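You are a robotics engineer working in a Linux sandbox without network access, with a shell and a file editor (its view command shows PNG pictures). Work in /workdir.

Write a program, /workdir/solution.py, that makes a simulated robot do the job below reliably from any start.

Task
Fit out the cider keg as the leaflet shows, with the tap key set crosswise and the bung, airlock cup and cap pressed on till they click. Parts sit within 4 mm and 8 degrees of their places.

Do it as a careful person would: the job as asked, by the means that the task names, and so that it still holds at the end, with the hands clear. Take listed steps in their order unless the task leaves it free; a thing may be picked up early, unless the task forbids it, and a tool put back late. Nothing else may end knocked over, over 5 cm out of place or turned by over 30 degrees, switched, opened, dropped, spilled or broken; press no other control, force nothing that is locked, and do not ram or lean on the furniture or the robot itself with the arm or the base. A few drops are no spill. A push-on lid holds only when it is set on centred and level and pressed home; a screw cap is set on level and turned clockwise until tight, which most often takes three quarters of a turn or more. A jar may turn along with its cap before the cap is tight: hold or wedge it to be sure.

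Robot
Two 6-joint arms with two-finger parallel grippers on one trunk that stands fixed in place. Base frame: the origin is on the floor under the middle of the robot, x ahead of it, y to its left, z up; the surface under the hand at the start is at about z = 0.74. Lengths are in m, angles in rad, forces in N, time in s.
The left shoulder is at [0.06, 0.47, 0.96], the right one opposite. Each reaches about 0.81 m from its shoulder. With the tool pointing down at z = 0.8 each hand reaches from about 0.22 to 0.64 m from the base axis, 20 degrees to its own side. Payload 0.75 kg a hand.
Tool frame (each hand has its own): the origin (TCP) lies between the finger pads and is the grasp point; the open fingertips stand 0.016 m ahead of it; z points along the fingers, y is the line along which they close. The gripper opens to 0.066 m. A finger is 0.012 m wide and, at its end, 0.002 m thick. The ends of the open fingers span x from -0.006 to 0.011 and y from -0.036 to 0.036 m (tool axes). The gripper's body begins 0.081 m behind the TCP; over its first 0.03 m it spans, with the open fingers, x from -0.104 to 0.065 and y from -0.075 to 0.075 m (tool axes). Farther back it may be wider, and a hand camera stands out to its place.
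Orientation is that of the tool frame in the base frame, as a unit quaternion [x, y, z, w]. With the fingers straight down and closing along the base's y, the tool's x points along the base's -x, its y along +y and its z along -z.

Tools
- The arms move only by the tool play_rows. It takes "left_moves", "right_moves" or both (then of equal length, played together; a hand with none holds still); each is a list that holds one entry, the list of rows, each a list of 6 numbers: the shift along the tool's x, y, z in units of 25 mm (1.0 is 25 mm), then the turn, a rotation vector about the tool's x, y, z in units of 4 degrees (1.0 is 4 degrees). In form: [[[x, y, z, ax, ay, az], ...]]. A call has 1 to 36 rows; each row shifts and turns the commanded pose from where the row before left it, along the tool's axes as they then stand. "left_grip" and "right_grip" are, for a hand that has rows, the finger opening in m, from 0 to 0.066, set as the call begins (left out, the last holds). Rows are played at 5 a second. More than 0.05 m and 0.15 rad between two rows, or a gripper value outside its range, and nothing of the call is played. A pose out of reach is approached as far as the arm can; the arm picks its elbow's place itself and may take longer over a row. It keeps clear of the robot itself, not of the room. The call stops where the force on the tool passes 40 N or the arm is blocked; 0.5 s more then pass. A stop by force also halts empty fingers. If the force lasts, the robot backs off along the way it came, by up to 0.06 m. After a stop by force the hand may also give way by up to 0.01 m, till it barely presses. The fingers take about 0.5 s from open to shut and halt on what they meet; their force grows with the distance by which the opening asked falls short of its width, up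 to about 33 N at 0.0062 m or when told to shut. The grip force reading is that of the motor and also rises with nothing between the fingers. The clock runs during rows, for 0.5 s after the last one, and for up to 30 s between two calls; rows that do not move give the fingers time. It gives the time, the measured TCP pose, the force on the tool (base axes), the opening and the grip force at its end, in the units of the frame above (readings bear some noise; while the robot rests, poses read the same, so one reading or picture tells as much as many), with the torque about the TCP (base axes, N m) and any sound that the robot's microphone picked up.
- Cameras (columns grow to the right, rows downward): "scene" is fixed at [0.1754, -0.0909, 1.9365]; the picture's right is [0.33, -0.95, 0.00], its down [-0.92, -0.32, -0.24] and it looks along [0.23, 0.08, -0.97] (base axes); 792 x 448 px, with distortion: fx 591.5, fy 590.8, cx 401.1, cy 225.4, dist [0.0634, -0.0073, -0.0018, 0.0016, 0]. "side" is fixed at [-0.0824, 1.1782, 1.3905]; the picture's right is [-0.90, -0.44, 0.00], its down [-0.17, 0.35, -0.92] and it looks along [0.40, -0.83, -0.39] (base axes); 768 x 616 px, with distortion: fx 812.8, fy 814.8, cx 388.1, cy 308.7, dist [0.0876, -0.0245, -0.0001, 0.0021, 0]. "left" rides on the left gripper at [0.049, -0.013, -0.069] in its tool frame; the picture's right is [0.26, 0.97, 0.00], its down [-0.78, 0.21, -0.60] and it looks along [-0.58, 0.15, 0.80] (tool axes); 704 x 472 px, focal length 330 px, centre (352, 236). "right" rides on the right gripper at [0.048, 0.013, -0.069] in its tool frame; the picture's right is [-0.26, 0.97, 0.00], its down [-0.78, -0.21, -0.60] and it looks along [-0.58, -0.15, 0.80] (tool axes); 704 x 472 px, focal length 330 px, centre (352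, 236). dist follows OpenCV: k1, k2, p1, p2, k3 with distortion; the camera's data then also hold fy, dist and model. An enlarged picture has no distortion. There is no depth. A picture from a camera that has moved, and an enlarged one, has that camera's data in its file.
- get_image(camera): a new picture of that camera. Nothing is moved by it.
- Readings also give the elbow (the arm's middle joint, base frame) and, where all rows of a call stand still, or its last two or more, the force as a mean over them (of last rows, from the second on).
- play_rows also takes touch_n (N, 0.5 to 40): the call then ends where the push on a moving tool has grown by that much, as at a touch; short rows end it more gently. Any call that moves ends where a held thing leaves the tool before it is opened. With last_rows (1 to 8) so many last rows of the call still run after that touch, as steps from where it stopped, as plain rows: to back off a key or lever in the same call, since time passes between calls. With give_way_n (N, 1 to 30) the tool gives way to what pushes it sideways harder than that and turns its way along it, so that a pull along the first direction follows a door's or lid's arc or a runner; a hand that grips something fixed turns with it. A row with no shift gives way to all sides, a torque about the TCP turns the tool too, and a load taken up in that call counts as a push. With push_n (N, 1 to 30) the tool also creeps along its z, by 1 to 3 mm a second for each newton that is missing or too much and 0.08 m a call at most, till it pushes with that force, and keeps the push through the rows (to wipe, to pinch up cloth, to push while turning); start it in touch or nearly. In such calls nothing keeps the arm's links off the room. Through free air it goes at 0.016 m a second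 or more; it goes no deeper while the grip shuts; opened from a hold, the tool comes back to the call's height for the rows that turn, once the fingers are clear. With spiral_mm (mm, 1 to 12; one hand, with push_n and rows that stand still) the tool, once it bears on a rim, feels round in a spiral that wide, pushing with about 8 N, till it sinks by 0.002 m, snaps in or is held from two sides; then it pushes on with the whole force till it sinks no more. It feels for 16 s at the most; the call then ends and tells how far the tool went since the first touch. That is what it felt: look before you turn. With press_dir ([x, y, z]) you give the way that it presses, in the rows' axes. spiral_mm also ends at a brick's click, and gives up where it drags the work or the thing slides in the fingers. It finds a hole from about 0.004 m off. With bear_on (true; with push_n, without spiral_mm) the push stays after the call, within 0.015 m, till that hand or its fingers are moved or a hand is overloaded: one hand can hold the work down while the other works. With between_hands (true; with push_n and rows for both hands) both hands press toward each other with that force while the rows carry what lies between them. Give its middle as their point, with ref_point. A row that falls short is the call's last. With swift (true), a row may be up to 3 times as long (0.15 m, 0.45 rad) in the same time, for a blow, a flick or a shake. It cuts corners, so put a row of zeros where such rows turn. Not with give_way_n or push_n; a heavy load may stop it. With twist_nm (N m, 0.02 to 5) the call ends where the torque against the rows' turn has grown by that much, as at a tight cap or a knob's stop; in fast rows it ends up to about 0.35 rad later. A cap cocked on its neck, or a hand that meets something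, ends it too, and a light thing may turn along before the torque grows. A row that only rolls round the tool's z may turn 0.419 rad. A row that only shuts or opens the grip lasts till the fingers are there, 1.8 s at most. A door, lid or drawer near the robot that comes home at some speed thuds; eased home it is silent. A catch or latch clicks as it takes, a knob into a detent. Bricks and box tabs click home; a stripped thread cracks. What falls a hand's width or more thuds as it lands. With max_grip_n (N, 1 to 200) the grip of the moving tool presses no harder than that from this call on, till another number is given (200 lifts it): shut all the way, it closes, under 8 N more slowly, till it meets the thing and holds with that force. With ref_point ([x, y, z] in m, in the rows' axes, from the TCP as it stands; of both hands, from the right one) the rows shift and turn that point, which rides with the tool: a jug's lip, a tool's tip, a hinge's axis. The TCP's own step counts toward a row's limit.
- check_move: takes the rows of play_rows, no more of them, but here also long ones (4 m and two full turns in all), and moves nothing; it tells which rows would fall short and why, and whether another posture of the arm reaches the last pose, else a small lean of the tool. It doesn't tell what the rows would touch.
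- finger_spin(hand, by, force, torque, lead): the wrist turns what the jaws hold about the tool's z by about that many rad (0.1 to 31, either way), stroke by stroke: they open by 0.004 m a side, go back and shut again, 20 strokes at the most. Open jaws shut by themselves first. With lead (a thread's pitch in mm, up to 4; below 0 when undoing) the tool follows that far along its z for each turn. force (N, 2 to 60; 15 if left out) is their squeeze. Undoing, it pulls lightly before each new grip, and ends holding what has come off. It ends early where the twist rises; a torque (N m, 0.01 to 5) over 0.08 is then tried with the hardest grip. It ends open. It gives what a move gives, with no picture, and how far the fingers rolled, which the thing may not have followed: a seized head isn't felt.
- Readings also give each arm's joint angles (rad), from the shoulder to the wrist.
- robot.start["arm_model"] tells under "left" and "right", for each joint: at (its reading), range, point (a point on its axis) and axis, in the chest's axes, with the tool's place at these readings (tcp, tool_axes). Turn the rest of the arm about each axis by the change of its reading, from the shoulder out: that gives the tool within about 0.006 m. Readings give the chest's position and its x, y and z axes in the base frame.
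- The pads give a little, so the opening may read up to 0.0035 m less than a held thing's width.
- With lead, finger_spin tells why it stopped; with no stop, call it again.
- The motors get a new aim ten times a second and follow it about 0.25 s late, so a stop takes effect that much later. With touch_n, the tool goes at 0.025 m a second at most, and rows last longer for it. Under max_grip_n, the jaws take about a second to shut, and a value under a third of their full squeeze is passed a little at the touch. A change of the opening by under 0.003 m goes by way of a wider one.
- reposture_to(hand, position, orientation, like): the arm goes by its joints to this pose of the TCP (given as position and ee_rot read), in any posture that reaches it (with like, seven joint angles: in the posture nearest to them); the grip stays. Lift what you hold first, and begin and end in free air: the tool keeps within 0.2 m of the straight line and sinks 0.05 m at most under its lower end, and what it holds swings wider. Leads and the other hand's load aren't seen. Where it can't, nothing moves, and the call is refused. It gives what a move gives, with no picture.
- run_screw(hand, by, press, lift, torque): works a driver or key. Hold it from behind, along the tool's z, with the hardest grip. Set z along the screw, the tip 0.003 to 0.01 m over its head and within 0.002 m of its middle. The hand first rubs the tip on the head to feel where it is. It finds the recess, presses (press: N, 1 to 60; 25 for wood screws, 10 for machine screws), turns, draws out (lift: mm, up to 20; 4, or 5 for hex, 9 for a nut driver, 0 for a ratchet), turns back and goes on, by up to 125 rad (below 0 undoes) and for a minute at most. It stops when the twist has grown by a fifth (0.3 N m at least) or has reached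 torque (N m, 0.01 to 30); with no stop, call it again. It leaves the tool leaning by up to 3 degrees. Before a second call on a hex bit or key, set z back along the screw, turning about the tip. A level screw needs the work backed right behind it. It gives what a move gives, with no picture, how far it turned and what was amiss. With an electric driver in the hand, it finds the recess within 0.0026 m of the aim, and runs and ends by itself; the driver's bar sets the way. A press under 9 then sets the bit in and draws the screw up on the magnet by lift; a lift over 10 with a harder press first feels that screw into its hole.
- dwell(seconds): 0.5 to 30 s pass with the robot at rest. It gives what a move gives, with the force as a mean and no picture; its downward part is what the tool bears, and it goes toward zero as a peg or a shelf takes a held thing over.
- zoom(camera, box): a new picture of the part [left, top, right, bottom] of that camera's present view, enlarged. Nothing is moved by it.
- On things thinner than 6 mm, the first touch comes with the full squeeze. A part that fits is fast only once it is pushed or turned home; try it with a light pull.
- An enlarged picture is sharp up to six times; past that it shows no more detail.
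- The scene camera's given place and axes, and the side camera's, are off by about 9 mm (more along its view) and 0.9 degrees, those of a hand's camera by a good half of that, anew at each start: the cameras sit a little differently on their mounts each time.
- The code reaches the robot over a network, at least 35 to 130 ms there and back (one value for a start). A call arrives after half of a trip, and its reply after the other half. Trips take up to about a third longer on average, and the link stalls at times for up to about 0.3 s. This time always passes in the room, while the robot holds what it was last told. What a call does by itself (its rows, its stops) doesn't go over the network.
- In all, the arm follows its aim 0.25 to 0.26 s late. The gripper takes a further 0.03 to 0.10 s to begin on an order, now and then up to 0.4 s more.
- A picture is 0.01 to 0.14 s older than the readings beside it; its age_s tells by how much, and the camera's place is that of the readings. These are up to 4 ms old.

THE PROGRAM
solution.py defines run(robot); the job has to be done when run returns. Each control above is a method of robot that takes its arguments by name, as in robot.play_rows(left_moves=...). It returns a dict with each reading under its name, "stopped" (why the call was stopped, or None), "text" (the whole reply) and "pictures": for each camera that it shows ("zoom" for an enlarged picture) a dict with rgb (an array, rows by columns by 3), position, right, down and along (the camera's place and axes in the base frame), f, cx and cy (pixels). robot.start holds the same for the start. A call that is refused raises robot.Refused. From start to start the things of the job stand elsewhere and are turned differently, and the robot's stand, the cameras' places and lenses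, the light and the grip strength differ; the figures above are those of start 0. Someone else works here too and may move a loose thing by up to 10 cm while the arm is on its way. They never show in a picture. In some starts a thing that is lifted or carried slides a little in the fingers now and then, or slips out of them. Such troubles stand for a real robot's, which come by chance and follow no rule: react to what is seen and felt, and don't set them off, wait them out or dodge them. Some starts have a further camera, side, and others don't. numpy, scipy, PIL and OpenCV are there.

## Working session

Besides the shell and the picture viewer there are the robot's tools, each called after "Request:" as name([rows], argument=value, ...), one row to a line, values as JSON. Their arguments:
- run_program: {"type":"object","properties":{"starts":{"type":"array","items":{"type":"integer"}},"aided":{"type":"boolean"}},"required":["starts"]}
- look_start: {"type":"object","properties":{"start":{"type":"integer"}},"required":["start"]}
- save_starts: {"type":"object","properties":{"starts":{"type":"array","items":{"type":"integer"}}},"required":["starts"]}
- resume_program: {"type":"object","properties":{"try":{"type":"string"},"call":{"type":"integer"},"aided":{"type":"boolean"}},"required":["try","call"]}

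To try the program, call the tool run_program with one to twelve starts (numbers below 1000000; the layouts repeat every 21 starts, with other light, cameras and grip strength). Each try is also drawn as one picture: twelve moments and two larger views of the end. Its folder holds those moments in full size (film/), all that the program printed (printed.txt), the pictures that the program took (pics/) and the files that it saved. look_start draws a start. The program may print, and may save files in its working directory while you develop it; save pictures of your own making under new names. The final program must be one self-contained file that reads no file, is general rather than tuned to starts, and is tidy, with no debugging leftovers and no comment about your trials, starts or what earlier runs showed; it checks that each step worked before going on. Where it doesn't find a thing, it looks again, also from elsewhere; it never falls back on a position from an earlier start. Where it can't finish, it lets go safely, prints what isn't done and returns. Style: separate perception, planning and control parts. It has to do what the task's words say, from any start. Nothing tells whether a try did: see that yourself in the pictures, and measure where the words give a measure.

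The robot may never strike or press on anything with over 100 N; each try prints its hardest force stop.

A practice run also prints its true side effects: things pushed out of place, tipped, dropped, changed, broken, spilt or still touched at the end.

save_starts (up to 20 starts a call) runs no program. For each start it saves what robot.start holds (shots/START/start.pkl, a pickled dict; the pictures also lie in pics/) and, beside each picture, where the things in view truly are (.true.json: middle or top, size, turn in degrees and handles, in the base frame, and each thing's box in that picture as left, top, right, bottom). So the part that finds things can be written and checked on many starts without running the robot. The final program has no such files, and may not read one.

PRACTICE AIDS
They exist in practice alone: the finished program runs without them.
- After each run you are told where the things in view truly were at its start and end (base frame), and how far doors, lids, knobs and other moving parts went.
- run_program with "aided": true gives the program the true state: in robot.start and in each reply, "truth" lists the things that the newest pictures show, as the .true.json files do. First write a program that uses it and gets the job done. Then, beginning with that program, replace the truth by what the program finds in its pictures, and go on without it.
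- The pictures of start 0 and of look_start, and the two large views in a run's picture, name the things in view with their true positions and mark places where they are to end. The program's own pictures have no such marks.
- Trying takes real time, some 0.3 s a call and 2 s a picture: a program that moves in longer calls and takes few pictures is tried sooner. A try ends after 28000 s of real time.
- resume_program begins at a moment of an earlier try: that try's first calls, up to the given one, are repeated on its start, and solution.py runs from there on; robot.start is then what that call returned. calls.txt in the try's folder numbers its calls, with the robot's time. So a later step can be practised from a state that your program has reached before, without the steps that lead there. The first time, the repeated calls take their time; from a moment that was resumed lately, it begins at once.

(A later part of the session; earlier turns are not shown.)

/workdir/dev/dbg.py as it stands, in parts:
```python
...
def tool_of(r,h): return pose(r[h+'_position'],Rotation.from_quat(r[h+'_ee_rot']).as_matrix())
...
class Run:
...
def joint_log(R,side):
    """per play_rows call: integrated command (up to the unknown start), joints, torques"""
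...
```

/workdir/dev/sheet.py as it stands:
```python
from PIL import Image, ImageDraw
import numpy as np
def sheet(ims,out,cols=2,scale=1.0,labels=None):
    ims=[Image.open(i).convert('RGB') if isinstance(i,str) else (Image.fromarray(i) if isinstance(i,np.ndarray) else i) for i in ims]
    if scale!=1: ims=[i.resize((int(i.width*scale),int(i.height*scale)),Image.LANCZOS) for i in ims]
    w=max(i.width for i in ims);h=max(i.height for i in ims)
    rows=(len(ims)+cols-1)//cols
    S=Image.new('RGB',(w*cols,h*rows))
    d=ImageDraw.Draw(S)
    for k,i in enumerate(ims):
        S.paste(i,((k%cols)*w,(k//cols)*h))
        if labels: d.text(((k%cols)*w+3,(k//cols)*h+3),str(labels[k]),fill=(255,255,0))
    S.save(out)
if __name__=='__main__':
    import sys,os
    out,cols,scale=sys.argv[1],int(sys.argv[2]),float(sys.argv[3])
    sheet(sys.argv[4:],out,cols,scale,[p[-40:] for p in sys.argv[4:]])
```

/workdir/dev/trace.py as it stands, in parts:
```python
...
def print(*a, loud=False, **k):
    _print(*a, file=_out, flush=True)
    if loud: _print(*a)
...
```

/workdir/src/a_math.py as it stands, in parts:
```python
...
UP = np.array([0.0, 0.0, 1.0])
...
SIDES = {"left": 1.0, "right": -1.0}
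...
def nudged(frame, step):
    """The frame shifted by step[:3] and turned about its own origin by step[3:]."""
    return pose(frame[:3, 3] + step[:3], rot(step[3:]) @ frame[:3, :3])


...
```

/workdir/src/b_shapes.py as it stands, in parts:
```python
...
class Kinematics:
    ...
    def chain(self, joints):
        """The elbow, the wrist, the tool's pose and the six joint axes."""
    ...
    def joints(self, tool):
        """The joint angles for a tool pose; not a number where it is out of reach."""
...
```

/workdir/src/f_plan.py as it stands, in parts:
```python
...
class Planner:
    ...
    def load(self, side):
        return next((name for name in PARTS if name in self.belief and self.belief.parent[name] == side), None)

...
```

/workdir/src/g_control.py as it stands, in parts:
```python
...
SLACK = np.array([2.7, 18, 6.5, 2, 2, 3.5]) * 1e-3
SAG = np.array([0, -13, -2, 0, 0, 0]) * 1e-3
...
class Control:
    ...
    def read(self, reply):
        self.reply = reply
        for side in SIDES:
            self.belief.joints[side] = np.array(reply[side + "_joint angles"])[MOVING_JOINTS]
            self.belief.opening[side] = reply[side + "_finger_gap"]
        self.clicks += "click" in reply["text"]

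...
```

Request:
run_program(starts=[0,3,7])

```text
start 0: the program ran to its end; ended at 397 s after 283 calls; force stops 6, the hardest at 49 N; side effects: ck keg is still touched; ck bung is still touched; picture: runs/016_start0/film.png
truly, at the start (base frame, m): oak keg middle [0.424, 0.105, 0.831], turned -160.0 degrees; tap key middle [0.545, 0.334, 0.811], turned -112.0 degrees; dial thermometer middle [0.291, 0.416, 0.778], turned -178.0 degrees; airlock bell middle [0.446, -0.281, 0.763], turned 42.0 degrees; bored bung middle [0.403, 0.336, 0.755], turned -109.0 degrees; airlock cup middle [0.323, -0.269, 0.779], turned -42.0 degrees; airlock cap middle [0.434, -0.351, 0.753], turned -129.0 degrees; low fitting block middle [0.54, -0.2, 0.754], turned -90.0 degrees; tall fitting block middle [0.557, 0.364, 0.776], turned -112.0 degrees
truly, at the end (base frame, m): oak keg middle [0.424, 0.105, 0.831], turned -160.0 degrees; tap key middle [0.316, 0.065, 0.815], turned -69.0 degrees; dial thermometer middle [0.498, 0.132, 0.901], turned -21.0 degrees; airlock bell middle [0.446, -0.281, 0.763], turned 42.0 degrees; bored bung middle [0.449, 0.114, 0.918], turned 174.0 degrees; airlock cup middle [0.323, -0.269, 0.779], turned -42.0 degrees; airlock cap middle [0.434, -0.351, 0.753], turned -129.0 degrees; tall fitting block middle [0.557, 0.364, 0.776], turned -112.0 degrees; low fitting block middle [0.54, -0.2, 0.754], turned -90.0 degrees
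#146 SETBACK the left arm was stopped: stopped in row 3 (left hand): the force on the tool passed its limit at 49 N (the readings are from after the stop); the commanded pose is now the measured one
#172 SETBACK the left arm was stopped: stopped in row 5 (left hand): the force on the tool passed its limit at 46 N (the readings are from after the stop); the commanded pose is now the measured one
#198 SETBACK the left arm was stopped: stopped in row 5 (left hand): the force on the tool passed its limit at 44 N (the readings are from after the stop); the commanded pose is now the measured one
#227 SETBACK the left arm was stopped: stopped in row 5 (left hand): the force on the tool passed its limit at 48 N (the readings are from after the stop); the commanded pose is now the measured one
#253 SETBACK the left arm was stopped: stopped in row 5 (left hand): the force on the tool passed its limit at 45 N (the readings are from after the stop); the commanded pose is now the measured one
#283 SETBACK the left arm was stopped: stopped in row 3 (left hand): the force on the tool passed its limit at 48 N (the readings are from after the stop); the commanded pose is now the measured one
#283 tempt(self.fit, name)
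    ~~~~~~~~~~~~^^^^^^^^^^^^^^^^
  File "solution.py", line 1656, in attempt
    raise Setback("it failed")
<run_path>.Setback: it failed

real 425 s cpu 24 s calls 283 pics 122

start 3: the program ran to its end; ended at 383 s after 267 calls; force stops 5, the hardest at 47 N; side effects: ck bung is still touched; ck bung does not stay where it was left; picture: runs/016_start3/film.png
truly, at the start (base frame, m): oak keg middle [0.382, 0.025, 0.831], turned 103.0 degrees; tap key middle [0.579, 0.273, 0.811], turned -97.0 degrees; dial thermometer middle [0.605, 0.214, 0.778], turned -75.0 degrees; airlock bell middle [0.555, -0.126, 0.763], turned 78.0 degrees; bored bung middle [0.397, 0.309, 0.755], turned -70.0 degrees; airlock cup middle [0.554, -0.074, 0.779], turned -13.0 degrees; airlock cap middle [0.54, -0.419, 0.753], turned 30.0 degrees; low fitting block middle [0.54, -0.25, 0.754], turned -90.0 degrees; tall fitting block middle [0.583, 0.306, 0.776], turned -97.0 degrees
truly, at the end (base frame, m): oak keg middle [0.383, 0.025, 0.831], turned 102.0 degrees; tap key middle [0.359, 0.137, 0.815], turned -167.0 degrees; dial thermometer middle [0.399, -0.053, 0.901], turned 91.0 degrees; airlock bell middle [0.555, -0.126, 0.763], turned 78.0 degrees; bored bung middle [0.389, -0.004, 0.93], turned -23.0 degrees; airlock cup middle [0.554, -0.074, 0.779], turned -13.0 degrees; airlock cap middle [0.54, -0.419, 0.753], turned 30.0 degrees; low fitting block middle [0.54, -0.25, 0.754], turned -90.0 degrees; tall fitting block middle [0.583, 0.306, 0.776], turned -97.0 degrees; leaflet middle [0.737, -0.187, 0.873], turned -102.0 degrees
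#140 SETBACK the left arm was stopped: stopped in row 5 (left hand): the force on the tool passed its limit at 41 N (the readings are from after the stop); the commanded pose is now the measured one
#168 SETBACK the left arm was stopped: stopped in row 5 (left hand): the force on the tool passed its limit at 40 N (the readings are from after the stop); the commanded pose is now the measured one
#194 SETBACK the left arm was stopped: stopped in row 4 (left hand): the force on the tool passed its limit at 47 N (the readings are from after the stop); the commanded pose is now the measured one
#220 SETBACK the left arm was stopped: stopped in row 4 (left hand): the force on the tool passed its limit at 46 N (the readings are from after the stop); the commanded pose is now the measured one
#246 SETBACK the left arm was stopped: stopped in row 3 (left hand): the force on the tool passed its limit at 45 N (the readings are from after the stop); the commanded pose is now the measured one
#267 SETBACK the bung doesn't go in
#267 tempt(self.fit, name)
    ~~~~~~~~~~~~^^^^^^^^^^^^^^^^
  File "solution.py", line 1656, in attempt
    raise Setback("it failed")
<run_path>.Setback: it failed

real 403 s cpu 23 s calls 267 pics 116

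start 7: the program ran to its end; ended at 416 s after 290 calls; force stops 6, the hardest at 47 N; side effects: ck keg is still touched; ck bung is still touched; picture: runs/016_start7/film.png
truly, at the start (base frame, m): oak keg middle [0.351, 0.017, 0.831], turned 99.0 degrees; tap key middle [0.604, 0.274, 0.811], turned -95.0 degrees; dial thermometer middle [0.624, 0.468, 0.778], turned -15.0 degrees; airlock bell middle [0.567, 0.201, 0.763], turned -171.0 degrees; bored bung middle [0.312, 0.233, 0.755], turned -143.0 degrees; airlock cup middle [0.512, 0.127, 0.779], turned 22.0 degrees; airlock cap middle [0.444, -0.27, 0.753], turned -114.0 degrees; low fitting block middle [0.54, -0.15, 0.754], turned -90.0 degrees; tall fitting block middle [0.607, 0.307, 0.776], turned -95.0 degrees; leaflet middle [0.729, -0.138, 0.873], turned -90.0 degrees
truly, at the end (base frame, m): oak keg middle [0.351, 0.018, 0.831], turned 99.0 degrees; tap key middle [0.334, 0.131, 0.815], turned -172.0 degrees; dial thermometer middle [0.363, -0.06, 0.901], turned 106.0 degrees; airlock bell middle [0.567, 0.201, 0.763], turned -171.0 degrees; bored bung middle [0.355, -0.009, 0.918], turned -76.0 degrees; airlock cup middle [0.512, 0.127, 0.779], turned 22.0 degrees; airlock cap middle [0.444, -0.27, 0.753], turned -114.0 degrees; low fitting block middle [0.54, -0.15, 0.754], turned -90.0 degrees; leaflet middle [0.729, -0.138, 0.873], turned -90.0 degrees; tall fitting block middle [0.606, 0.307, 0.776], turned -96.0 degrees
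#71 SETBACK the thermometer is not where it was
#157 SETBACK the left arm was stopped: stopped in row 5 (left hand): the force on the tool passed its limit at 46 N (the readings are from after the stop); the commanded pose is now the measured one
#183 SETBACK the left arm was stopped: stopped in row 5 (left hand): the force on the tool passed its limit at 44 N (the readings are from after the stop); the commanded pose is now the measured one
#210 SETBACK the left arm was stopped: stopped in row 5 (left hand): the force on the tool passed its limit at 47 N (the readings are from after the stop); the commanded pose is now the measured one
#235 SETBACK the left arm was stopped: stopped in row 5 (left hand): the force on the tool passed its limit at 43 N (the readings are from after the stop); the commanded pose is now the measured one
#262 SETBACK the left arm was stopped: stopped in row 2 (left hand): the force on the tool passed its limit at 44 N (the readings are from after the stop); the commanded pose is now the measured one
#290 SETBACK the left arm was stopped: stopped in row 2 (left hand): the force on the tool passed its limit at 46 N (the readings are from after the stop); the commanded pose is now the measured one
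#290 tempt(self.fit, name)
    ~~~~~~~~~~~~^^^^^^^^^^^^^^^^
  File "solution.py", line 1656, in attempt
    raise Setback("it failed")
<run_path>.Setback: it failed

real 444 s cpu 24 s calls 290 pics 129
```

```bash
cd /workdir; sed -n '/FIT key/,/SETBACK/p' runs/016_start0/log.txt | cut -c1-150 | grep -v "move . [0-9][0-9][0-9]mm" | sed -n '1,135p'; grep -h -o "TEXT.*" runs/016_*/log.txt | cut -c1-100 | sort | uniq -c | sort -rn | head
```

```text
#39 t=72 FIT key
#39 t=72 PICK key
#39 t=72 GRASP key L x0 z40 w44 p15 o66 c1.2
   #40 grip l 66 -> 65.9 F0
   #42 see l/key 0.86 n63 d[1.6 -1.7 -0.9][-0.1 -0.2 -0.1] sd[1.8 1.5 1.2]
   #43 move l 54mm short[-1.1 0.6 0.3][-0.0 -0.1 -0.1] F[0.8 -0.2 3.4]
   #44 see l/key 0.85 n64 d[0.1 -0.5 0.0][0.0 -0.1 0.1] sd[0.6 0.6 0.7]
   #45 move l 34mm short[2.1 -0.9 3.9][-0.3 -0.9 -0.1] F[-8.7 2.8 1.8]
   #46 see l/key 0.78 n66 d[0.1 -0.2 0.6][-0.1 -0.1 0.0] sd[0.6 0.6 0.6]
   #47 move l 17mm short[-2.7 0.0 -0.8][-0.1 0.1 0.1] F[-8.1 3.9 1.4]
   #48 move l 3mm short[-0.2 -0.2 1.4][-0.1 0.1 0.0] F[11.0 -2.8 -3.6]
   #49 grip l 0 -> 42.8 F33
   #50 move l 69mm short[1.4 0.9 2.4][0.3 -0.1 0.3] F[-0.2 -0.3 -5.9]
   #51 see l/key 0.79 n78 d[0.6 0.7 -0.4][0.5 -1.8 0.2] sd[1.9 1.3 1.1]
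#51 t=88 INSERT key o66 c0.2
   #53 see l/keg 0.87 n114 d[0.3 0.4 0.2][0.0 0.1 0.0] sd[1.1 1.2 0.9]
   #53 see l/key 0.81 n74 d[0.3 -0.2 -2.4][0.1 -1.4 -0.2] sd[2.7 1.1 2.0]
      key in seat: [-1.3 3.0 131.4] tilt [-0.1 -2.2]
   #54 move l 52mm short[-0.1 0.8 2.7][-0.2 -0.1 -0.3] F[-1.5 3.3 0.9]
   #55 see l/keg 0.91 n78 d[-0.1 -0.2 0.2][0.0 0.1 -0.1] sd[0.7 0.7 0.6]
   #55 see l/key 0.79 n77 d[-0.1 -0.1 -0.1][-0.4 0.4 0.1] sd[2.8 1.2 2.1]
      key in seat: [-0.2 0.7 76.6] tilt [0.1 0.5]
   #56 move l 33mm short[-1.3 0.2 -1.8][0.0 -0.1 0.3] F[2.0 -2.1 2.8]
   #57 see l/keg 0.88 n48 d[-0.0 -0.1 -0.2][0.1 0.1 -0.1] sd[0.6 0.6 0.5]
   #57 see l/key 0.77 n75 d[-0.0 -0.1 0.1][0.0 -0.2 -0.4] sd[2.8 1.2 2.1]
      key in seat: [0.4 1.9 47.3] tilt [-0.2 -0.2]
   #58 move l 19mm short[-1.0 0.6 -1.0][0.1 0.4 0.1] F[0.5 -0.9 2.6]
   #59 move l 2mm short[-0.1 -1.1 2.6][-0.3 0.2 0.0] F[-1.2 0.7 1.4]
   #60 move l 3mm short[-0.0 0.5 0.2][-0.0 -0.3 -0.1] F[-2.1 4.0 -4.2]
   #61 move l 12mm short[-0.1 1.2 -3.8][0.3 0.4 -0.1] F[2.1 -1.8 4.5]
   #62 see l/keg 0.67 n21 d[0.0 -0.1 0.0][0.1 -0.1 0.0] sd[0.5 0.6 0.5]
   #62 see l/key 0.80 n71 d[0.9 0.1 0.9][0.7 -2.3 -0.2] sd[2.8 1.2 2.1]
      key in seat: [0.7 1.6 20.5] tilt [-0.5 -2.7]
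   #63 move l 21mm short[-1.5 -0.4 -5.6][0.4 0.8 -0.1] F[-2.3 3.9 7.6]
   #64 push l [-0.0 -0.0 -4.0] moved[-0.2 -0.1 -0.2][-0.2 0.3 0.3] F[3.7 -4.4 11.4] lead[2.0 35.5 11.3 6.5 3.3 -0.2]
   #65 push l relax moved[-0.3 0.2 -0.6][-0.0 0.1 0.0] F[-0.2 -0.7 -0.5] lead[0.0 0.0 -2.0 -1.0 2.0 0.0]
   #66 see l/keg 0.78 n25 d[0.1 -0.1 0.2][0.1 0.0 0.1] sd[0.5 0.5 0.5]
   #66 see l/key 0.84 n64 d[0.3 -0.1 0.3][-0.1 -0.6 0.0] sd[2.8 1.2 2.1]
      key in seat: [0.4 2.4 5.7] tilt [-1.0 -0.9]
   #67 grip l 66 -> 65.9 F0
   #68 move l 55mm short[-0.4 0.4 0.9][-0.1 0.0 -0.2] F[0.5 1.3 -5.4]
   #69 see l/keg 0.91 n68 d[-0.0 -0.3 -0.1][0.0 0.1 -0.0] sd[0.5 0.5 0.5]
   #69 see l/key 0.85 n62 d[0.6 0.0 -2.0][-0.3 0.8 0.2] sd[0.6 0.6 3.0]
      key in seat: [0.1 0.3 -1.9] tilt [-0.1 0.8]
#69 t=112 FIT thermometer
#69 t=112 PICK thermometer
#69 t=112 GRASP thermometer L x0 z25 w6 p155 o28 c8.3
   #70 grip l 28 -> 28.1 F0
   #72 see l/thermometer 0.83 n56 d[-0.3 -1.1 1.2][-0.1 0.1 -2.1] sd[1.0 2.0 3.8]
   #73 move l 52mm short[-1.0 0.6 0.0][-0.0 -0.0 -0.2] F[2.2 0.4 3.5]
   #74 see l/thermometer 0.89 n31 d[0.2 -0.0 -0.8][-0.0 0.1 1.6] sd[0.7 0.6 1.9]
   #75 move l 36mm short[0.2 0.6 -0.1][-0.1 0.1 0.2] F[2.4 -1.2 3.8]
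   #76 see l/thermometer 0.92 n25 d[0.0 -0.1 -0.3][-0.2 0.1 0.4] sd[0.5 0.5 0.8]
   #77 move l 19mm short[-0.6 -0.0 -0.4][0.1 0.4 0.0] F[3.1 -0.9 3.1]
   #78 grip l 0 -> 4.7 F33
   #79 move l 45mm short[-0.8 0.4 -0.3][0.1 0.3 -0.2] F[-1.0 0.0 -6.2]
   #80 see l/thermometer 0.00 n0 d[0.0 0.0 0.0][0.0 0.0 0.0] sd[1.5 0.8 1.1]
#80 t=128 PASS_OVER thermometer
   #82 push l relax moved[0.2 0.2 0.3][0.0 -0.0 0.1] F[-2.8 3.2 -4.7] lead[0.0 0.0 1.0 2.0 0.0 -2.0]
#82 t=134 GRASP thermometer R x0 z70 w40 p60 o62 c1.3
   #83 grip r 62 -> 61.9 F0
   #85 see r/thermometer 0.72 n72 d[-0.2 2.1 0.3][-0.6 -0.3 -0.7] sd[2.2 2.1 2.9]
   #86 move r 52mm short[-1.2 -0.1 2.7][0.0 -0.3 -0.1] F[-8.5 -9.0 -5.7]
   #87 see r/thermometer 0.74 n67 d[0.5 0.1 -1.2][-0.3 -0.2 -0.4] sd[0.7 0.8 0.8]
   #88 move r 34mm short[-0.9 0.0 1.5][0.1 -0.2 -0.1] F[-8.7 -9.8 -5.2]
   #89 see r/thermometer 0.55 n76 d[0.2 -0.3 -0.1][-0.1 -0.0 -0.2] sd[0.6 0.6 0.6]
   #90 move r 20mm short[-3.4 -1.1 0.5][0.2 -0.0 0.5] F[-11.2 -11.6 -6.1]
   #91 move r 4mm short[0.8 -1.3 2.8][0.3 0.1 -0.3] F[12.4 10.9 4.8]
   #92 move r 3mm short[0.5 -0.8 2.5][0.3 -0.0 -0.1] F[5.6 6.1 0.2]
   #93 move r 3mm short[0.9 0.2 -2.4][-0.3 0.0 -0.1] F[8.3 8.8 2.2]
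   #94 grip r 0 -> 38.5 F33
   #95 grip l 15 -> 14.8 F0
   #96 move l 55mm short[0.8 0.8 -3.0][0.2 0.6 0.2] F[7.7 -6.5 5.3]
   #97 see r/thermometer 0.79 n67 d[-5.4 -3.3 3.3][2.0 0.3 4.1] sd[2.3 2.0 2.4]
#97 t=154 INSERT thermometer o62 c1.0
   #100 see r/keg 0.00 n0 d[0.0 0.0 0.0][0.0 0.0 0.0] sd[1.7 1.3 1.1]
   #100 see r/thermometer 0.78 n66 d[0.1 0.1 -0.1][0.2 -0.2 0.0] sd[1.7 4.0 2.0]
   #101 see s/keg 0.89 n138 d[-0.2 -0.4 0.4][0.1 0.1 0.0] sd[1.0 0.9 1.2]
   #101 see s/thermometer 0.14 n4 d[0.6 -2.9 -0.9][0.4 -0.1 -0.2] sd[1.2 1.2 1.5]
      thermometer in seat: [-0.1 0.2 137.5] tilt [0.0 -0.1]
   #102 move r 23mm short[0.2 0.5 6.7][0.6 0.0 -0.3] F[15.4 15.7 1.1]
   #103 see r/keg 0.00 n0 d[0.0 0.0 0.0][0.0 0.0 0.0] sd[1.5 1.2 1.1]
   #103 see r/thermometer 0.78 n66 d[-0.1 -0.1 -0.0][-0.0 0.0 0.0] sd[1.7 4.0 2.0]
   #104 see s/keg 0.89 n133 d[-0.2 -0.2 0.4][0.0 0.1 0.0] sd[0.8 0.7 1.1]
   #104 see s/thermometer 0.15 n4 d[0.5 -2.4 -0.8][0.3 -0.1 -0.2] sd[1.1 1.2 1.5]
      thermometer in seat: [0.5 1.5 109.0] tilt [-0.1 -0.6]
   #105 move r 29mm short[-0.7 -0.5 -1.5][-0.1 -0.3 0.2] F[13.8 13.1 0.0]
   #106 see r/keg 0.00 n0 d[0.0 0.0 0.0][0.0 0.0 0.0] sd[1.4 1.1 1.1]
   #106 see r/thermometer 0.80 n66 d[-0.1 -0.2 -0.1][-0.1 0.1 -0.0] sd[1.7 4.0 2.0]
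   #107 see s/keg 0.89 n132 d[-0.0 -0.1 0.3][0.0 0.1 -0.0] sd[0.7 0.6 1.0]
   #107 see s/thermometer 0.19 n5 d[0.6 -2.2 -0.7][0.3 -0.1 -0.2] sd[1.1 1.2 1.4]
      thermometer in seat: [0.4 -1.1 82.3] tilt [-0.3 0.1]
   #108 move r 18mm short[-0.2 -0.6 -0.4][-0.1 0.3 -0.3] F[10.2 9.9 -0.9]
   #109 move r 12mm short[0.5 -0.4 -2.2][-0.3 0.0 -0.1] F[8.1 5.7 2.7]
   #110 see r/keg 0.00 n0 d[0.0 0.0 0.0][0.0 0.0 0.0] sd[1.3 1.1 1.1]
   #110 see r/thermometer 0.79 n65 d[-0.5 -1.0 0.1][-1.1 0.5 -0.0] sd[1.7 4.0 2.0]
   #111 see s/keg 0.89 n129 d[-0.0 -0.0 0.2][-0.0 -0.0 0.0] sd[0.6 0.6 0.9]
   #111 see s/thermometer 0.19 n5 d[0.1 -2.3 -1.1][0.3 -0.1 -0.1] sd[1.1 1.2 1.4]
      thermometer in seat: [1.4 -0.0 53.8] tilt [-0.7 -0.7]
   #112 move r 54mm short[-0.8 -0.4 -7.6][-0.5 0.3 0.4] F[2.5 1.2 2.3]
   #113 push r [-0.0 -0.0 -4.0] moved[-0.8 -0.2 -8.2][-1.1 -0.2 0.2] F[-1.5 1.1 6.2] lead[-2.0 35.9 14.7 -3.4 10.1 -9.7]
   #114 push r relax moved[0.3 0.1 0.4][0.2 0.1 -0.1] F[-0.9 -0.6 -1.2] lead[0.0 0.0 0.0 -4.0 2.0 1.0]
   #115 see r/keg 0.94 n689 d[-0.6 0.9 1.6][-0.1 0.1 0.1] sd[1.2 1.0 1.1]
   #115 see r/thermometer 0.76 n38 d[-0.6 -1.6 0.0][-1.5 0.7 -0.2] sd[1.7 4.0 2.0]
   #116 see s/keg 0.89 n135 d[-0.1 0.1 0.1][0.0 0.0 -0.0] sd[0.6 0.6 0.9]
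   #116 see s/thermometer 0.23 n6 d[-0.2 -1.2 -0.3][0.2 -0.0 -0.0] sd[0.8 0.9 0.9]
      thermometer in seat: [0.9 2.2 0.0] tilt [-0.7 -1.9]
   #117 grip r 62 -> 61.6 F0
   #118 move r 55mm short[-0.4 -0.2 -3.0][-0.4 0.1 -0.1] F[10.3 9.3 -3.9]
   #119 see r/keg 0.82 n199 d[0.0 -0.2 -0.0][0.2 0.1 -0.0] sd[0.8 0.8 0.6]
   #119 see r/thermometer 0.77 n63 d[0.1 -0.1 0.7][0.2 -0.2 -0.0] sd[0.7 0.7 3.0]
      thermometer in seat: [-0.0 0.1 0.7] tilt [0.2 0.2]
#119 t=185 FIT bung
#119 t=185 PICK bung
#120 t=192 GRASP bung L x0 z30 w36 p30 o58 c0.6
   #121 grip l 58 -> 58.0 F0
   #123 see l/bung 0.96 n122 d[0.0 0.4 1.7][0.4 -0.1 -5.5] sd[1.1 1.6 3.5]
   #124 move l 50mm short[-1.3 1.2 0.3][-0.2 0.2 -0.1] F[0.7 -1.4 3.6]
   #125 see l/bung 0.96 n123 d[0.1 0.7 -0.6][-0.0 0.0 2.6] sd[0.7 0.8 1.2]
   #126 move l 36mm short[0.2 0.4 -0.1][0.2 -0.2 0.4] F[-5.7 3.2 2.5]
   #127 see l/bung 0.95 n123 d[-0.1 0.2 -0.0][0.1 -0.0 0.1] sd[0.5 0.5 0.6]
   #128 move l 21mm short[-0.1 -0.6 -0.4][0.2 -0.2 0.0] F[-5.5 2.9 4.0]
   #129 grip l 0 -> 33.8 F33
   #130 move l 45mm short[0.2 -0.1 -0.5][0.1 0.1 0.0] F[-0.7 1.1 -6.7]
   #131 see l/bung 0.86 n98 d[-0.2 -0.4 -1.7][0.4 -0.3 0.0] sd[1.2 1.5 1.1]
#131 t=207 INSERT bung o58 c0.2
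   #133 see l/keg 0.92 n31 d[0.7 -0.3 0.5][-0.0 -0.0 0.0] sd[1.2 1.2 0.9]
   #133 see l/bung 0.86 n98 d[-0.1 0.0 -0.2][-0.0 0.0 -0.0] sd[2.5 1.0 2.0]
      bung in seat: [2.7 -0.7 124.4] tilt [-0.1 0.6]
   #134 move l 53mm short[-1.8 -1.4 0.7][-0.2 -0.0 -0.2] F[1.2 -1.9 4.4]
   #135 see l/keg 0.86 n80 d[-0.1 -0.1 0.1][0.0 -0.1 -0.0] sd[0.7 0.7 0.7]
   #135 see l/bung 0.85 n98 d[-0.1 0.0 0.0][0.1 0.1 0.0] sd[2.5 1.0 2.0]
      bung in seat: [-1.7 -0.2 71.8] tilt [-0.0 0.3]
   #136 move l 35mm short[-0.1 0.3 1.4][-0.2 0.1 -0.1] F[2.8 -2.2 3.9]
   #137 see l/keg 0.86 n100 d[0.1 0.2 -0.1][0.1 -0.1 -0.1] sd[0.6 0.6 0.6]
     25 TEXT stops so far: 4, the hardest at 47 N
     24 TEXT stops so far: 3, the hardest at 47 N
     23 TEXT stops so far: 5, the hardest at 47 N
     16 TEXT stops so far: 5, the hardest at 49 N
     15 TEXT stops so far: 3, the hardest at 49 N
     13 TEXT stops so far: 1, the hardest at 46 N
     13 TEXT stops so far: 1, the hardest at 41 N
     12 TEXT stops so far: 4, the hardest at 49 N
     12 TEXT stops so far: 2, the hardest at 49 N
     12 TEXT stops so far: 2, the hardest at 41 N
```

```bash
cd /workdir; sed -n '/#137 see l.bung/,/SETBACK/p' runs/016_start0/log.txt | cut -c1-150;  grep -h -o "TEXT.*" runs/016_*/log.txt | grep -v "TEXT stops so" | cut -c1-200 | sort | uniq -c | sort -rn | head -8; grep -h "push l \[" runs/016_start[37]/log.txt | head -14 | cut -c1-150;  python - <<'EOF'
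import pickle,collections
T=pickle.load(open('/workdir/runs/016_start0/trace.pkl','rb'))
print(collections.Counter(k for c in T['calls'] for k in c[2] if not k.startswith(('left_','right_'))))
EOF
```

```text
   #137 see l/bung 0.83 n98 d[0.1 0.0 0.0][0.0 -0.1 -0.0] sd[2.5 1.0 2.0]
      bung in seat: [-0.2 0.9 36.5] tilt [0.3 -0.1]
   #138 move l 15mm short[-0.8 -0.7 0.7][0.1 0.1 -0.3] F[1.2 -1.8 3.7]
   #139 move l 1mm short[-0.2 -0.1 0.9][0.1 -0.1 0.0] F[-1.7 2.8 -1.3]
   #140 move l 11mm short[-0.2 0.4 -0.5][0.0 0.0 -0.1] F[1.3 -1.7 3.9]
   #141 see l/keg 0.87 n115 d[0.1 -0.2 -0.1][0.0 -0.0 0.0] sd[0.6 0.5 0.5]
   #141 see l/bung 0.83 n83 d[-0.3 0.1 0.1][0.1 0.2 0.0] sd[2.5 1.0 2.0]
      bung in seat: [0.2 0.7 11.0] tilt [-0.1 0.0]
   #142 move l 11mm short[-0.5 -0.4 -0.6][-0.1 -0.1 0.2] F[0.1 -1.4 4.6]
   #143 TEXT heard: snap
   #143 push l [-0.0 -0.0 -8.0] moved[0.3 0.4 -0.3][-0.4 0.3 0.4] F[2.3 -1.3 21.0] lead[3.0 56.5 19.5 26.0 19.7 -1.9]
   #144 push l [-0.0 -0.0 -14.0] moved[-0.1 0.3 -0.4][-0.9 1.0 0.7] F[3.1 3.3 24.4] lead[7.0 85.3 31.2 29.2 30.4 4.3]
   #145 push l [-0.0 -0.0 -20.0] moved[-1.8 0.9 -5.4][-0.4 1.7 0.6] F[5.4 0.0 35.6] lead[7.0 107.2 39.0 37.4 38.8 6.7]
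   #146 TEXT heard: pop | stops so far: 1, the hardest at 49 N | stopped in row 3 (left hand): the force on the tool passed its limit at 49 N (the rea
#146 SETBACK the left arm was stopped: stopped in row 3 (left hand): the force on the tool passed its limit at 49 N (the readings are from after the s
      3 TEXT heard: snap
      2 TEXT heard: snap | stops so far: 2, the hardest at 46 N
      1 TEXT heard: snap | stops so far: 5, the hardest at 49 N
      1 TEXT heard: snap | stops so far: 5, the hardest at 47 N
      1 TEXT heard: snap | stops so far: 4, the hardest at 49 N
      1 TEXT heard: snap | stops so far: 4, the hardest at 47 N
      1 TEXT heard: snap | stops so far: 3, the hardest at 49 N
      1 TEXT heard: snap | stops so far: 3, the hardest at 47 N
   #59 push l [-0.0 -0.0 -4.0] moved[-0.3 -0.2 -0.4][0.1 0.2 0.1] F[1.0 -2.1 14.4] lead[0.0 32.1 13.3 -8.2 1.8 0.1]
   #138 push l [-0.0 -0.0 -8.0] moved[0.2 1.0 -0.4][0.2 0.2 -0.0] F[-1.5 1.7 12.4] lead[2.0 59.6 20.1 -6.5 19.3 3.9]
   #139 push l [-0.0 -0.0 -14.0] moved[0.0 0.5 -1.3][0.3 0.0 -0.1] F[0.6 0.0 23.6] lead[0.0 88.8 30.2 -3.2 36.9 0.8]
   #166 push l [-0.0 -0.0 -8.0] moved[-0.6 0.3 -3.6][0.3 0.3 0.1] F[-0.4 1.7 10.8] lead[0.0 54.6 18.0 -5.0 22.1 -1.0]
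   #167 push l [-0.0 -0.0 -14.0] moved[0.2 -0.2 -0.5][0.0 0.1 0.1] F[3.5 -4.5 26.0] lead[0.0 88.8 31.9 -4.2 35.6 -2.3]
   #191 push l [-0.0 -0.0 -8.0] moved[-0.8 2.2 -9.1][0.8 0.7 -0.1] F[1.2 0.1 10.3] lead[2.0 49.7 11.0 -7.8 23.4 4.9]
   #192 push l [-0.0 -0.0 -14.0] moved[0.0 -0.1 -0.1][0.1 0.1 -0.0] F[6.6 -8.5 29.1] lead[0.0 88.6 33.9 -5.9 31.2 -0.3]
   #193 push l [-0.0 -0.0 -20.0] moved[-0.0 0.0 -1.1][0.1 0.1 0.1] F[3.0 -3.5 35.3] lead[0.0 119.8 39.8 -7.7 50.5 -2.4]
   #217 push l [-0.0 -0.0 -8.0] moved[-1.4 2.6 -11.2][1.3 0.8 -0.0] F[1.0 1.1 18.1] lead[0.0 45.9 13.1 -1.3 18.1 -0.1]
   #218 push l [-0.0 -0.0 -14.0] moved[-0.1 0.1 0.2][-0.1 0.2 0.4] F[-1.8 4.3 26.9] lead[0.0 90.8 30.9 -3.8 34.8 -8.0]
   #219 push l [-0.0 -0.0 -20.0] moved[-0.1 0.4 -0.8][0.2 0.2 0.3] F[-2.3 4.7 35.5] lead[0.0 120.0 42.0 -3.8 46.6 -6.5]
   #243 push l [-0.0 -0.0 -8.0] moved[-0.1 0.7 -4.8][0.3 0.5 0.6] F[-2.0 3.0 15.3] lead[0.0 52.7 18.0 -0.9 22.3 -11.9]
   #244 push l [-0.0 -0.0 -14.0] moved[-0.4 0.1 -0.1][0.2 0.3 0.3] F[-1.6 3.7 25.9] lead[-1.0 88.8 34.9 -1.3 27.7 -7.2]
   #245 push l [-0.0 -0.0 -20.0] moved[0.1 0.6 -0.3][0.1 0.2 0.5] F[0.4 0.4 35.2] lead[0.0 121.0 41.9 -0.4 45.9 -11.5]
Counter({'stopped': 283, 'text': 283, 'pictures': 283, 'time': 161, 'chest position': 161, 'chest axes': 161, "left joints allow a turn about the tool's z of": 129, 'stops so far': 78, 'taken': 49, "right joints allow a turn about the tool's z of": 32, '5.99 times; it has an f, cx and cy of its own': 13, 'heard': 12, '1.01 times; it has an f, cx and cy of its own': 6, '6.00 times; it has an f, cx and cy of its own': 6, '5.98 times; it has an f, cx and cy of its own': 5, 'stopped in row 5 (left hand)': 4, '2.19 times; it has an f, cx and cy of its own': 4, '1.47 times; it has an f, cx and cy of its own':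 4, '4.76 times; it has an f, cx and cy of its own': 2, '4.79 times; it has an f, cx and cy of its own': 2, 'stopped in row 3 (left hand)': 2, '4.77 times; it has an f, cx and cy of its own': 2, '1.55 times; it has an f, cx and cy of its own': 1, '1.05 times; it has an f, cx and cy of its own': 1, '3.26 times; it has an f, cx and cy of its own': 1, '4.98 times; it has an f, cx and cy of its own': 1, '5.58 times; it has an f, cx and cy of its own': 1, '5.06 times; it has an f, cx and cy of its own': 1, '2.85 times; it has an f, cx and cy of its own': 1, '2.34 times; it has an f, cx and cy of its own': 1, '1.92 times; it has an f, cx and cy of its own': 1, '1.49 times; it has an f, cx and cy of its own': 1, '1.98 times; it has an f, cx and cy of its own': 1, '1.66 times; it has an f, cx and cy of its own': 1, '1.42 times; it has an f, cx and cy of its own': 1, '1.18 times; it has an f, cx and cy of its own': 1, '1.84 times; it has an f, cx and cy of its own': 1, '1.58 times; it has an f, cx and cy of its own': 1, '1.27 times; it has an f, cx and cy of its own': 1, '3.09 times; it has an f, cx and cy of its own': 1, '3.13 times; it has an f, cx and cy of its own': 1, '3.16 times; it has an f, cx and cy of its own': 1, '3.20 times; it has an f, cx and cy of its own': 1, '3.28 times; it has an f, cx and cy of its own': 1, '2.73 times; it has an f, cx and cy of its own': 1, '2.44 times; it has an f, cx and cy of its own': 1, '2.06 times; it has an f, cx and cy of its own': 1, '1.61 times; it has an f, cx and cy of its own': 1, '2.18 times; it has an f, cx and cy of its own': 1, '1.46 times; it has an f, cx and cy of its own': 1, '4.74 times; it has an f, cx and cy of its own': 1})
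```

```bash
cd /workdir; cat > /tmp/b.py <<'EOF'
exec(open('/workdir/dev/dbg.py').read())
from scipy.optimize import least_squares
np.set_printoptions(precision=1,suppress=True,linewidth=200,formatter={'float':lambda x:'%6.1f'%x})
def grav(A,q):
    e,w,T,ax=A.chain(q); pts=[(0.8,(A.shoulder+e)/2),(0.7,(e+w)/2),(1.0,w+0.09*T[:3,2])]; piv=[A.shoulder,A.shoulder,e,w,w,w]
    return np.array([sum(m*9.8*np.cross(p-piv[j],-UP)@ax[j] for m,p in pts[(0,0,1,2,2,2)[j]:]) for j in range(6)])
for name in ('016_start0','016_start3','016_start7'):
  for side in SIDES:
    R=Run(name); A,L=joint_log(R,side); free={m['call']:m for m in R.T['moves'] if m['free'] and m['side']==side}
    stop=[l['call'] for l in L if l['stopped']][0]; L=[l for l in L if l['n'] and l['call']<stop]
    T0=tool_of(pickle.load(open(f'/workdir/shots/{R.n}/start.pkl','rb')),side)
    G=np.array([grav(A,l['q']) for l in L]); use=np.array([l['call'] in free for l in L])
    def res(x,full=False):
        D=nudged(T0,x[:6]*1e-3); out=[]; q=L[0]['q']
        for l,g in zip(L,G):
            c=A.joints(D@np.array(l['Cs']))-(x[12:18]+x[18:24]*g)*1e-3; d=np.abs(x[6:12]+x[24:30]*np.abs(g))*1e-3
            for ck in c: q=np.clip(q,ck-d,ck+d)
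            out.append((l['q']-q)*1e3); q=l['q']
        out=np.nan_to_num(np.array(out))
        return out if full else np.r_[out[use].ravel(),x[18:]*0.3,x[:6]*0.05]
    s=least_squares(res,np.r_[np.zeros(6),SLACK*1e3,SAG*1e3,np.zeros(12)],loss='soft_l1',f_scale=3,max_nfev=15,diff_step=None,x_scale=1); x=s.x; r=res(x,True)
    print(name,side,use.sum(),'D',x[:6],'rms',r[use].std(0),'\n   d',x[6:12],'dg',x[[25,26,28]],'b',x[12:18],'bg',x[[19,20,22]],'g',G[:,[1,2,4]].mean(0))
    if name=='016_start0':
        for l,x_,u in zip(L,r,use):
            if u and (42<l['call']<49 or 85<l['call']<94 or l['call']==102): m=free[l['call']]; print('     ',l['call'],x_,'want',((m['path'][-1]-m['q0'])*1e3).clip(-99,99),'err',(m['q']-m['path'][-1])*1e3)
EOF
python /tmp/b.py
```

```text
016_start0 left 38 D [  -0.7    0.5    4.5  -12.4  -11.5    0.4] rms [   2.3    3.4    4.9    3.5    3.5    5.1] 
   d [   3.6   10.4    5.4    4.5    3.2    3.3] dg [   1.2    0.8    0.3] b [   0.4   -1.3    0.2   -1.6    0.3    2.3] bg [  -3.2   -1.8   -6.9] g [   6.2    3.6    0.1]
      43 [   3.7   -1.6    0.5    0.0    0.5    5.3] want [   6.7   99.0   16.8   10.8  -99.0   -6.3] err [   0.7    4.8   -7.0   -0.6    3.9    3.2]
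      45 [   2.0    3.4    0.0   -1.1    9.3    5.6] want [   0.1   72.6    3.5    1.8  -80.8   -3.7] err [  -0.3    8.0   -2.1   -1.4   11.2    1.9]
      47 [   0.0    4.9  -11.0   -2.7   10.3    3.4] want [   0.4   38.9   -4.6    4.8  -53.0   -6.4] err [  -0.8    5.1  -11.9   -2.2    4.9   -1.3]
      48 [   1.0    0.6   -3.2   -3.7    1.9    2.0] want [   0.8   -5.1   11.9    2.2   -4.9    1.3] err [   0.2    2.1    2.1   -2.2   -6.1    0.7]
016_start0 right 20 D [  -0.2   -0.6   13.1   22.8  -14.5    0.1] rms [   1.6    2.6    6.0    4.6    2.8    5.8] 
   d [   2.8   11.6  -16.6   -0.5    3.6    2.4] dg [   1.0    5.9   -0.4] b [  -1.1    0.0   13.9   -1.2    0.5    0.4] bg [  -3.6   -4.7   -2.2] g [   7.9    4.4    0.4]
      86 [  -0.8   -2.1    3.7    3.5   -0.1   -9.2] want [  85.3   99.0  -99.0  -94.3  -64.8   96.5] err [  -2.9    4.4    1.5    8.2    1.9   -6.1]
      88 [  -1.6   -3.7    4.2    5.9    0.6   -9.8] want [  43.3   99.0  -99.0  -67.0  -18.2   69.8] err [  -2.0    3.5   -2.1    2.7    3.2   -1.4]
      90 [  -0.8    4.9  -12.9  -11.7    0.7    9.8] want [  22.7   64.5  -80.1  -34.2   -6.6   39.7] err [  -0.2   12.6  -20.9  -18.0    3.2   20.4]
      91 [   1.2    2.1   -1.6   -0.8    0.4    2.0] want [   0.2  -12.6   20.9   18.0   -3.2  -20.4] err [   1.8    3.6    1.1    2.0    1.2   -7.6]
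      92 [   1.9    1.8    2.0   -4.0   -1.0    2.1] want [  -1.8   -3.6   -1.1   -2.0   -1.2    7.6] err [   1.8    1.6    3.1   -2.0   -0.8   -0.6]
      93 [   0.7   -2.3   -2.0    3.9    0.0   -3.0] want [  -1.8   -1.6   -3.1    2.0    0.8    0.6] err [  -0.2   -3.4    1.1    7.0   -0.8   -3.6]
      102 [  -0.9   -6.5   20.8    3.4   -5.6  -10.2] want [  -1.5  -42.1   99.0   72.4  -98.0  -94.3] err [  -0.9   -0.0   16.8    7.2   -3.7  -17.5]
016_start3 left 37 D [   0.3    0.8    6.9  -12.1  -14.1   -0.3] rms [   2.5    2.6    4.5    2.7    4.2    4.2] 
   d [   2.9    5.7    3.0   -2.5    3.7    1.5] dg [   1.9    1.2    1.0] b [   0.5   -3.2   -7.5   -2.7   -0.9    2.8] bg [  -2.9    0.4   -3.0] g [   6.9    3.8    0.2]
016_start3 right 22 D [   0.1   -0.1    6.0    8.4  -11.0    0.1] rms [   3.3    3.2    4.5    4.8    4.7    6.1] 
   d [   3.4   10.9   14.0    1.4    5.8    2.6] dg [   1.2   -1.3    0.2] b [   2.0   -1.7  -25.8   -4.6   -2.4    2.6] bg [  -2.8    5.3   -0.4] g [   6.2    4.1    0.2]
016_start7 left 40 D [   0.2    1.5    6.9  -10.6  -13.5   -0.4] rms [   1.8    2.6    3.8    3.6    3.1    4.5] 
   d [   3.5    9.6    2.2    3.1    1.8    4.5] dg [   1.5    1.7    4.9] b [  -1.6   -6.0   -4.4   -1.2   -0.1    1.0] bg [  -2.6    0.1   -5.9] g [   6.8    3.8    0.1]
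016_start7 right 19 D [   0.2    0.1   10.6   17.2  -16.0   -0.2] rms [   1.8    1.5    3.2    1.9    3.7    3.2] 
   d [   2.4    5.9    5.4    2.9    4.5    3.6] dg [   2.0    0.1   -6.1] b [  -0.1   -5.1  -17.4   -0.9    1.5   -1.7] bg [  -2.7    2.9  -14.7] g [   5.8    4.2    0.2]
```

```bash
cd /workdir; cat > /tmp/b.py <<'EOF'
exec(open('/workdir/dev/dbg.py').read())
from scipy.optimize import least_squares
np.set_printoptions(precision=1,suppress=True,linewidth=200,formatter={'float':lambda x:'%6.1f'%x})
def lev(A,q):
    e,w,T,ax=A.chain(q); out=np.cross(ax[1],UP); h=w+0.06*T[:3,2]
    return np.array([0,(h-A.shoulder)@out,(h-e)@out,0,0,0])
S=[]
for name in ('016_start0','016_start3','016_start7','013_start0','012_start0'):
  for side in SIDES:
    R=Run(name); A,L=joint_log(R,side); free={m['call']:m for m in R.T['moves'] if m['free'] and m['side']==side}
    stop=([l['call'] for l in L if l['stopped']]+[999 if name!='012_start0' else 80])[0]; L=[l for l in L if l['n'] and l['call']<stop]
    T0=tool_of(pickle.load(open(f'/workdir/shots/{R.n}/start.pkl','rb')),side)
    S.append((A,L,T0,np.array([lev(A,l['q']) for l in L]),np.array([l['call'] in free and l['q'][2]>0.75 for l in L]),np.cumsum([0]+[l['n'] for l in L]),np.vstack([l['Cs'] for l in L])))
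cache={}
def one(i,D,x):
    A,L,T0,G,use,idx,Cs=S[i]; k=(i,tuple(D))
    if k not in cache: cache[k]=A.joints(nudged(T0,D*1e-3)@Cs)
    C=cache[k]; q=np.array([L[0]['q']]+[l['q'] for l in L[:-1]]); b=(x[6:12]+np.r_[0,x[12:14],0,0,0]*G)*1e-3; d=np.abs(x[:6]+np.r_[0,x[14:16],0,0,0]*np.abs(G))*1e-3
    for back in range(36,0,-1):
        j=np.maximum(idx[1:]-back,idx[:-1]); q=np.clip(q,C[j]-b-d,C[j]-b+d)
    return np.nan_to_num((np.array([l['q'] for l in L])-q)*1e3)[use]
def res(x): return np.r_[np.vstack([one(i,x[16+6*i:22+6*i],x) for i in range(len(S))]).ravel(),x[16:]*0.03]
s=least_squares(res,np.r_[SLACK*1e3,SAG*1e3,np.zeros(4+6*len(S))],loss='soft_l1',f_scale=3,max_nfev=25); x=s.x
r=np.vstack([one(i,x[16+6*i:22+6*i],x) for i in range(len(S))])
print('d',x[:6],'dl',x[14:16],'\nb',x[6:12],'bl',x[12:14],'rms',r.std(0),len(r)); print(x[16:].reshape(-1,6)); print(np.vstack([s[3] for s in S]).mean(0)*100)
for i in range(4):
    A,L,T0=S[i][:3]; print((A.joints(nudged(T0,x[16+6*i:22+6*i]*1e-3))-A.joints(T0))*1e3, lev(A,A.joints(T0))*100)
EOF
python /tmp/b.py;  for s in 0 3 7; do grep -A1 "heard: snap" runs/016_start$s/log.txt | grep -v TEXT | grep "#" | cut -c1-110| head -4; done
```

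```text
d [   3.0    5.1    6.0    3.3    4.0    2.9] dl [  31.6    6.3] 
b [   0.0    2.4   -0.9   -1.2   -0.7    1.3] bl [ -57.4  -14.2] rms [   2.2    2.9    4.1    4.0    4.0    4.7] 247
[[  -0.7    0.6    4.1  -12.3  -10.1    0.4]
 [   0.0   -0.4   12.3   20.4  -15.8    0.3]
 [   0.3    0.8    7.1  -13.5  -12.1    0.4]
 [   0.5   -0.7    6.9    9.8  -11.4   -0.6]
 [  -0.0    1.0    6.6   -9.3  -13.1   -1.9]
 [  -0.0   -0.1    9.8   15.7  -13.9   -1.3]
 [  -0.8    0.6    3.8   -9.2  -12.5    1.0]
 [  -0.1   -0.3   10.1   17.0  -16.4    0.8]
 [  -0.8    0.8    4.2   -9.8  -10.1   -0.7]
 [  -0.4   -0.2   10.5   19.0  -15.1    0.2]]
[   0.0   42.3   28.7    0.0    0.0    0.0]
[  -2.7  -10.8   -2.5    3.9   -2.1   -1.5] [   0.0   31.1   29.4    0.0    0.0    0.0]
[  -0.1  -17.3  -12.5   -1.1    4.0   -0.5] [   0.0   50.0   29.6    0.0    0.0    0.0]
[  -1.7  -12.1   -7.9   -0.6    1.9   -1.4] [   0.0   39.0   29.9    0.0    0.0    0.0]
[  -0.8  -11.5   -7.3   -2.6    4.1   -0.1] [   0.0   41.3   29.9    0.0    0.0    0.0]
   #143 push l [-0.0 -0.0 -8.0] moved[0.3 0.4 -0.3][-0.4 0.3 0.4] F[2.3 -1.3 21.0] lead[3.0 56.5 19.5 26.0 19.
   #171 push l [-0.0 -0.0 -14.0] moved[0.4 0.7 0.8][-0.1 0.1 -0.3] F[2.4 -2.3 30.1] lead[4.0 87.5 29.3 30.9 34
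   #195 move l 11mm short[-0.3 0.1 -0.4][-0.1 0.1 0.3] F[2.1 -2.3 6.2]
   #224 push l [-0.0 -0.0 -8.0] moved[-1.1 1.0 -10.2][1.1 1.0 -0.2] F[1.1 0.5 9.2] lead[0.0 38.7 19.9 10.4 15.
   #137 move l 10mm short[-0.2 -0.1 -1.2][-0.1 0.0 -0.2] F[0.0 -0.5 12.3]
   #166 push l [-0.0 -0.0 -8.0] moved[-0.6 0.3 -3.6][0.3 0.3 0.1] F[-0.4 1.7 10.8] lead[0.0 54.6 18.0 -5.0 22.
   #154 push l [-0.0 -0.0 -8.0] moved[0.2 0.8 -1.9][0.3 -0.1 0.0] F[0.1 -0.3 15.8] lead[0.0 56.8 18.2 -0.8 24.
   #206 move l 11mm short[-1.6 0.6 -2.2][0.1 0.2 -0.0] F[-0.1 0.9 10.5]
   #208 push l [-0.0 -0.0 -14.0] moved[-0.0 0.0 -0.6][0.1 0.1 -0.0] F[-0.8 -0.7 27.4] lead[0.0 87.4 32.1 -8.6 
   #233 push l [-0.0 -0.0 -8.0] moved[0.4 -0.0 -1.7][-0.1 -0.0 0.2] F[2.4 -3.1 19.8] lead[0.0 56.8 16.9 -4.0 2
```

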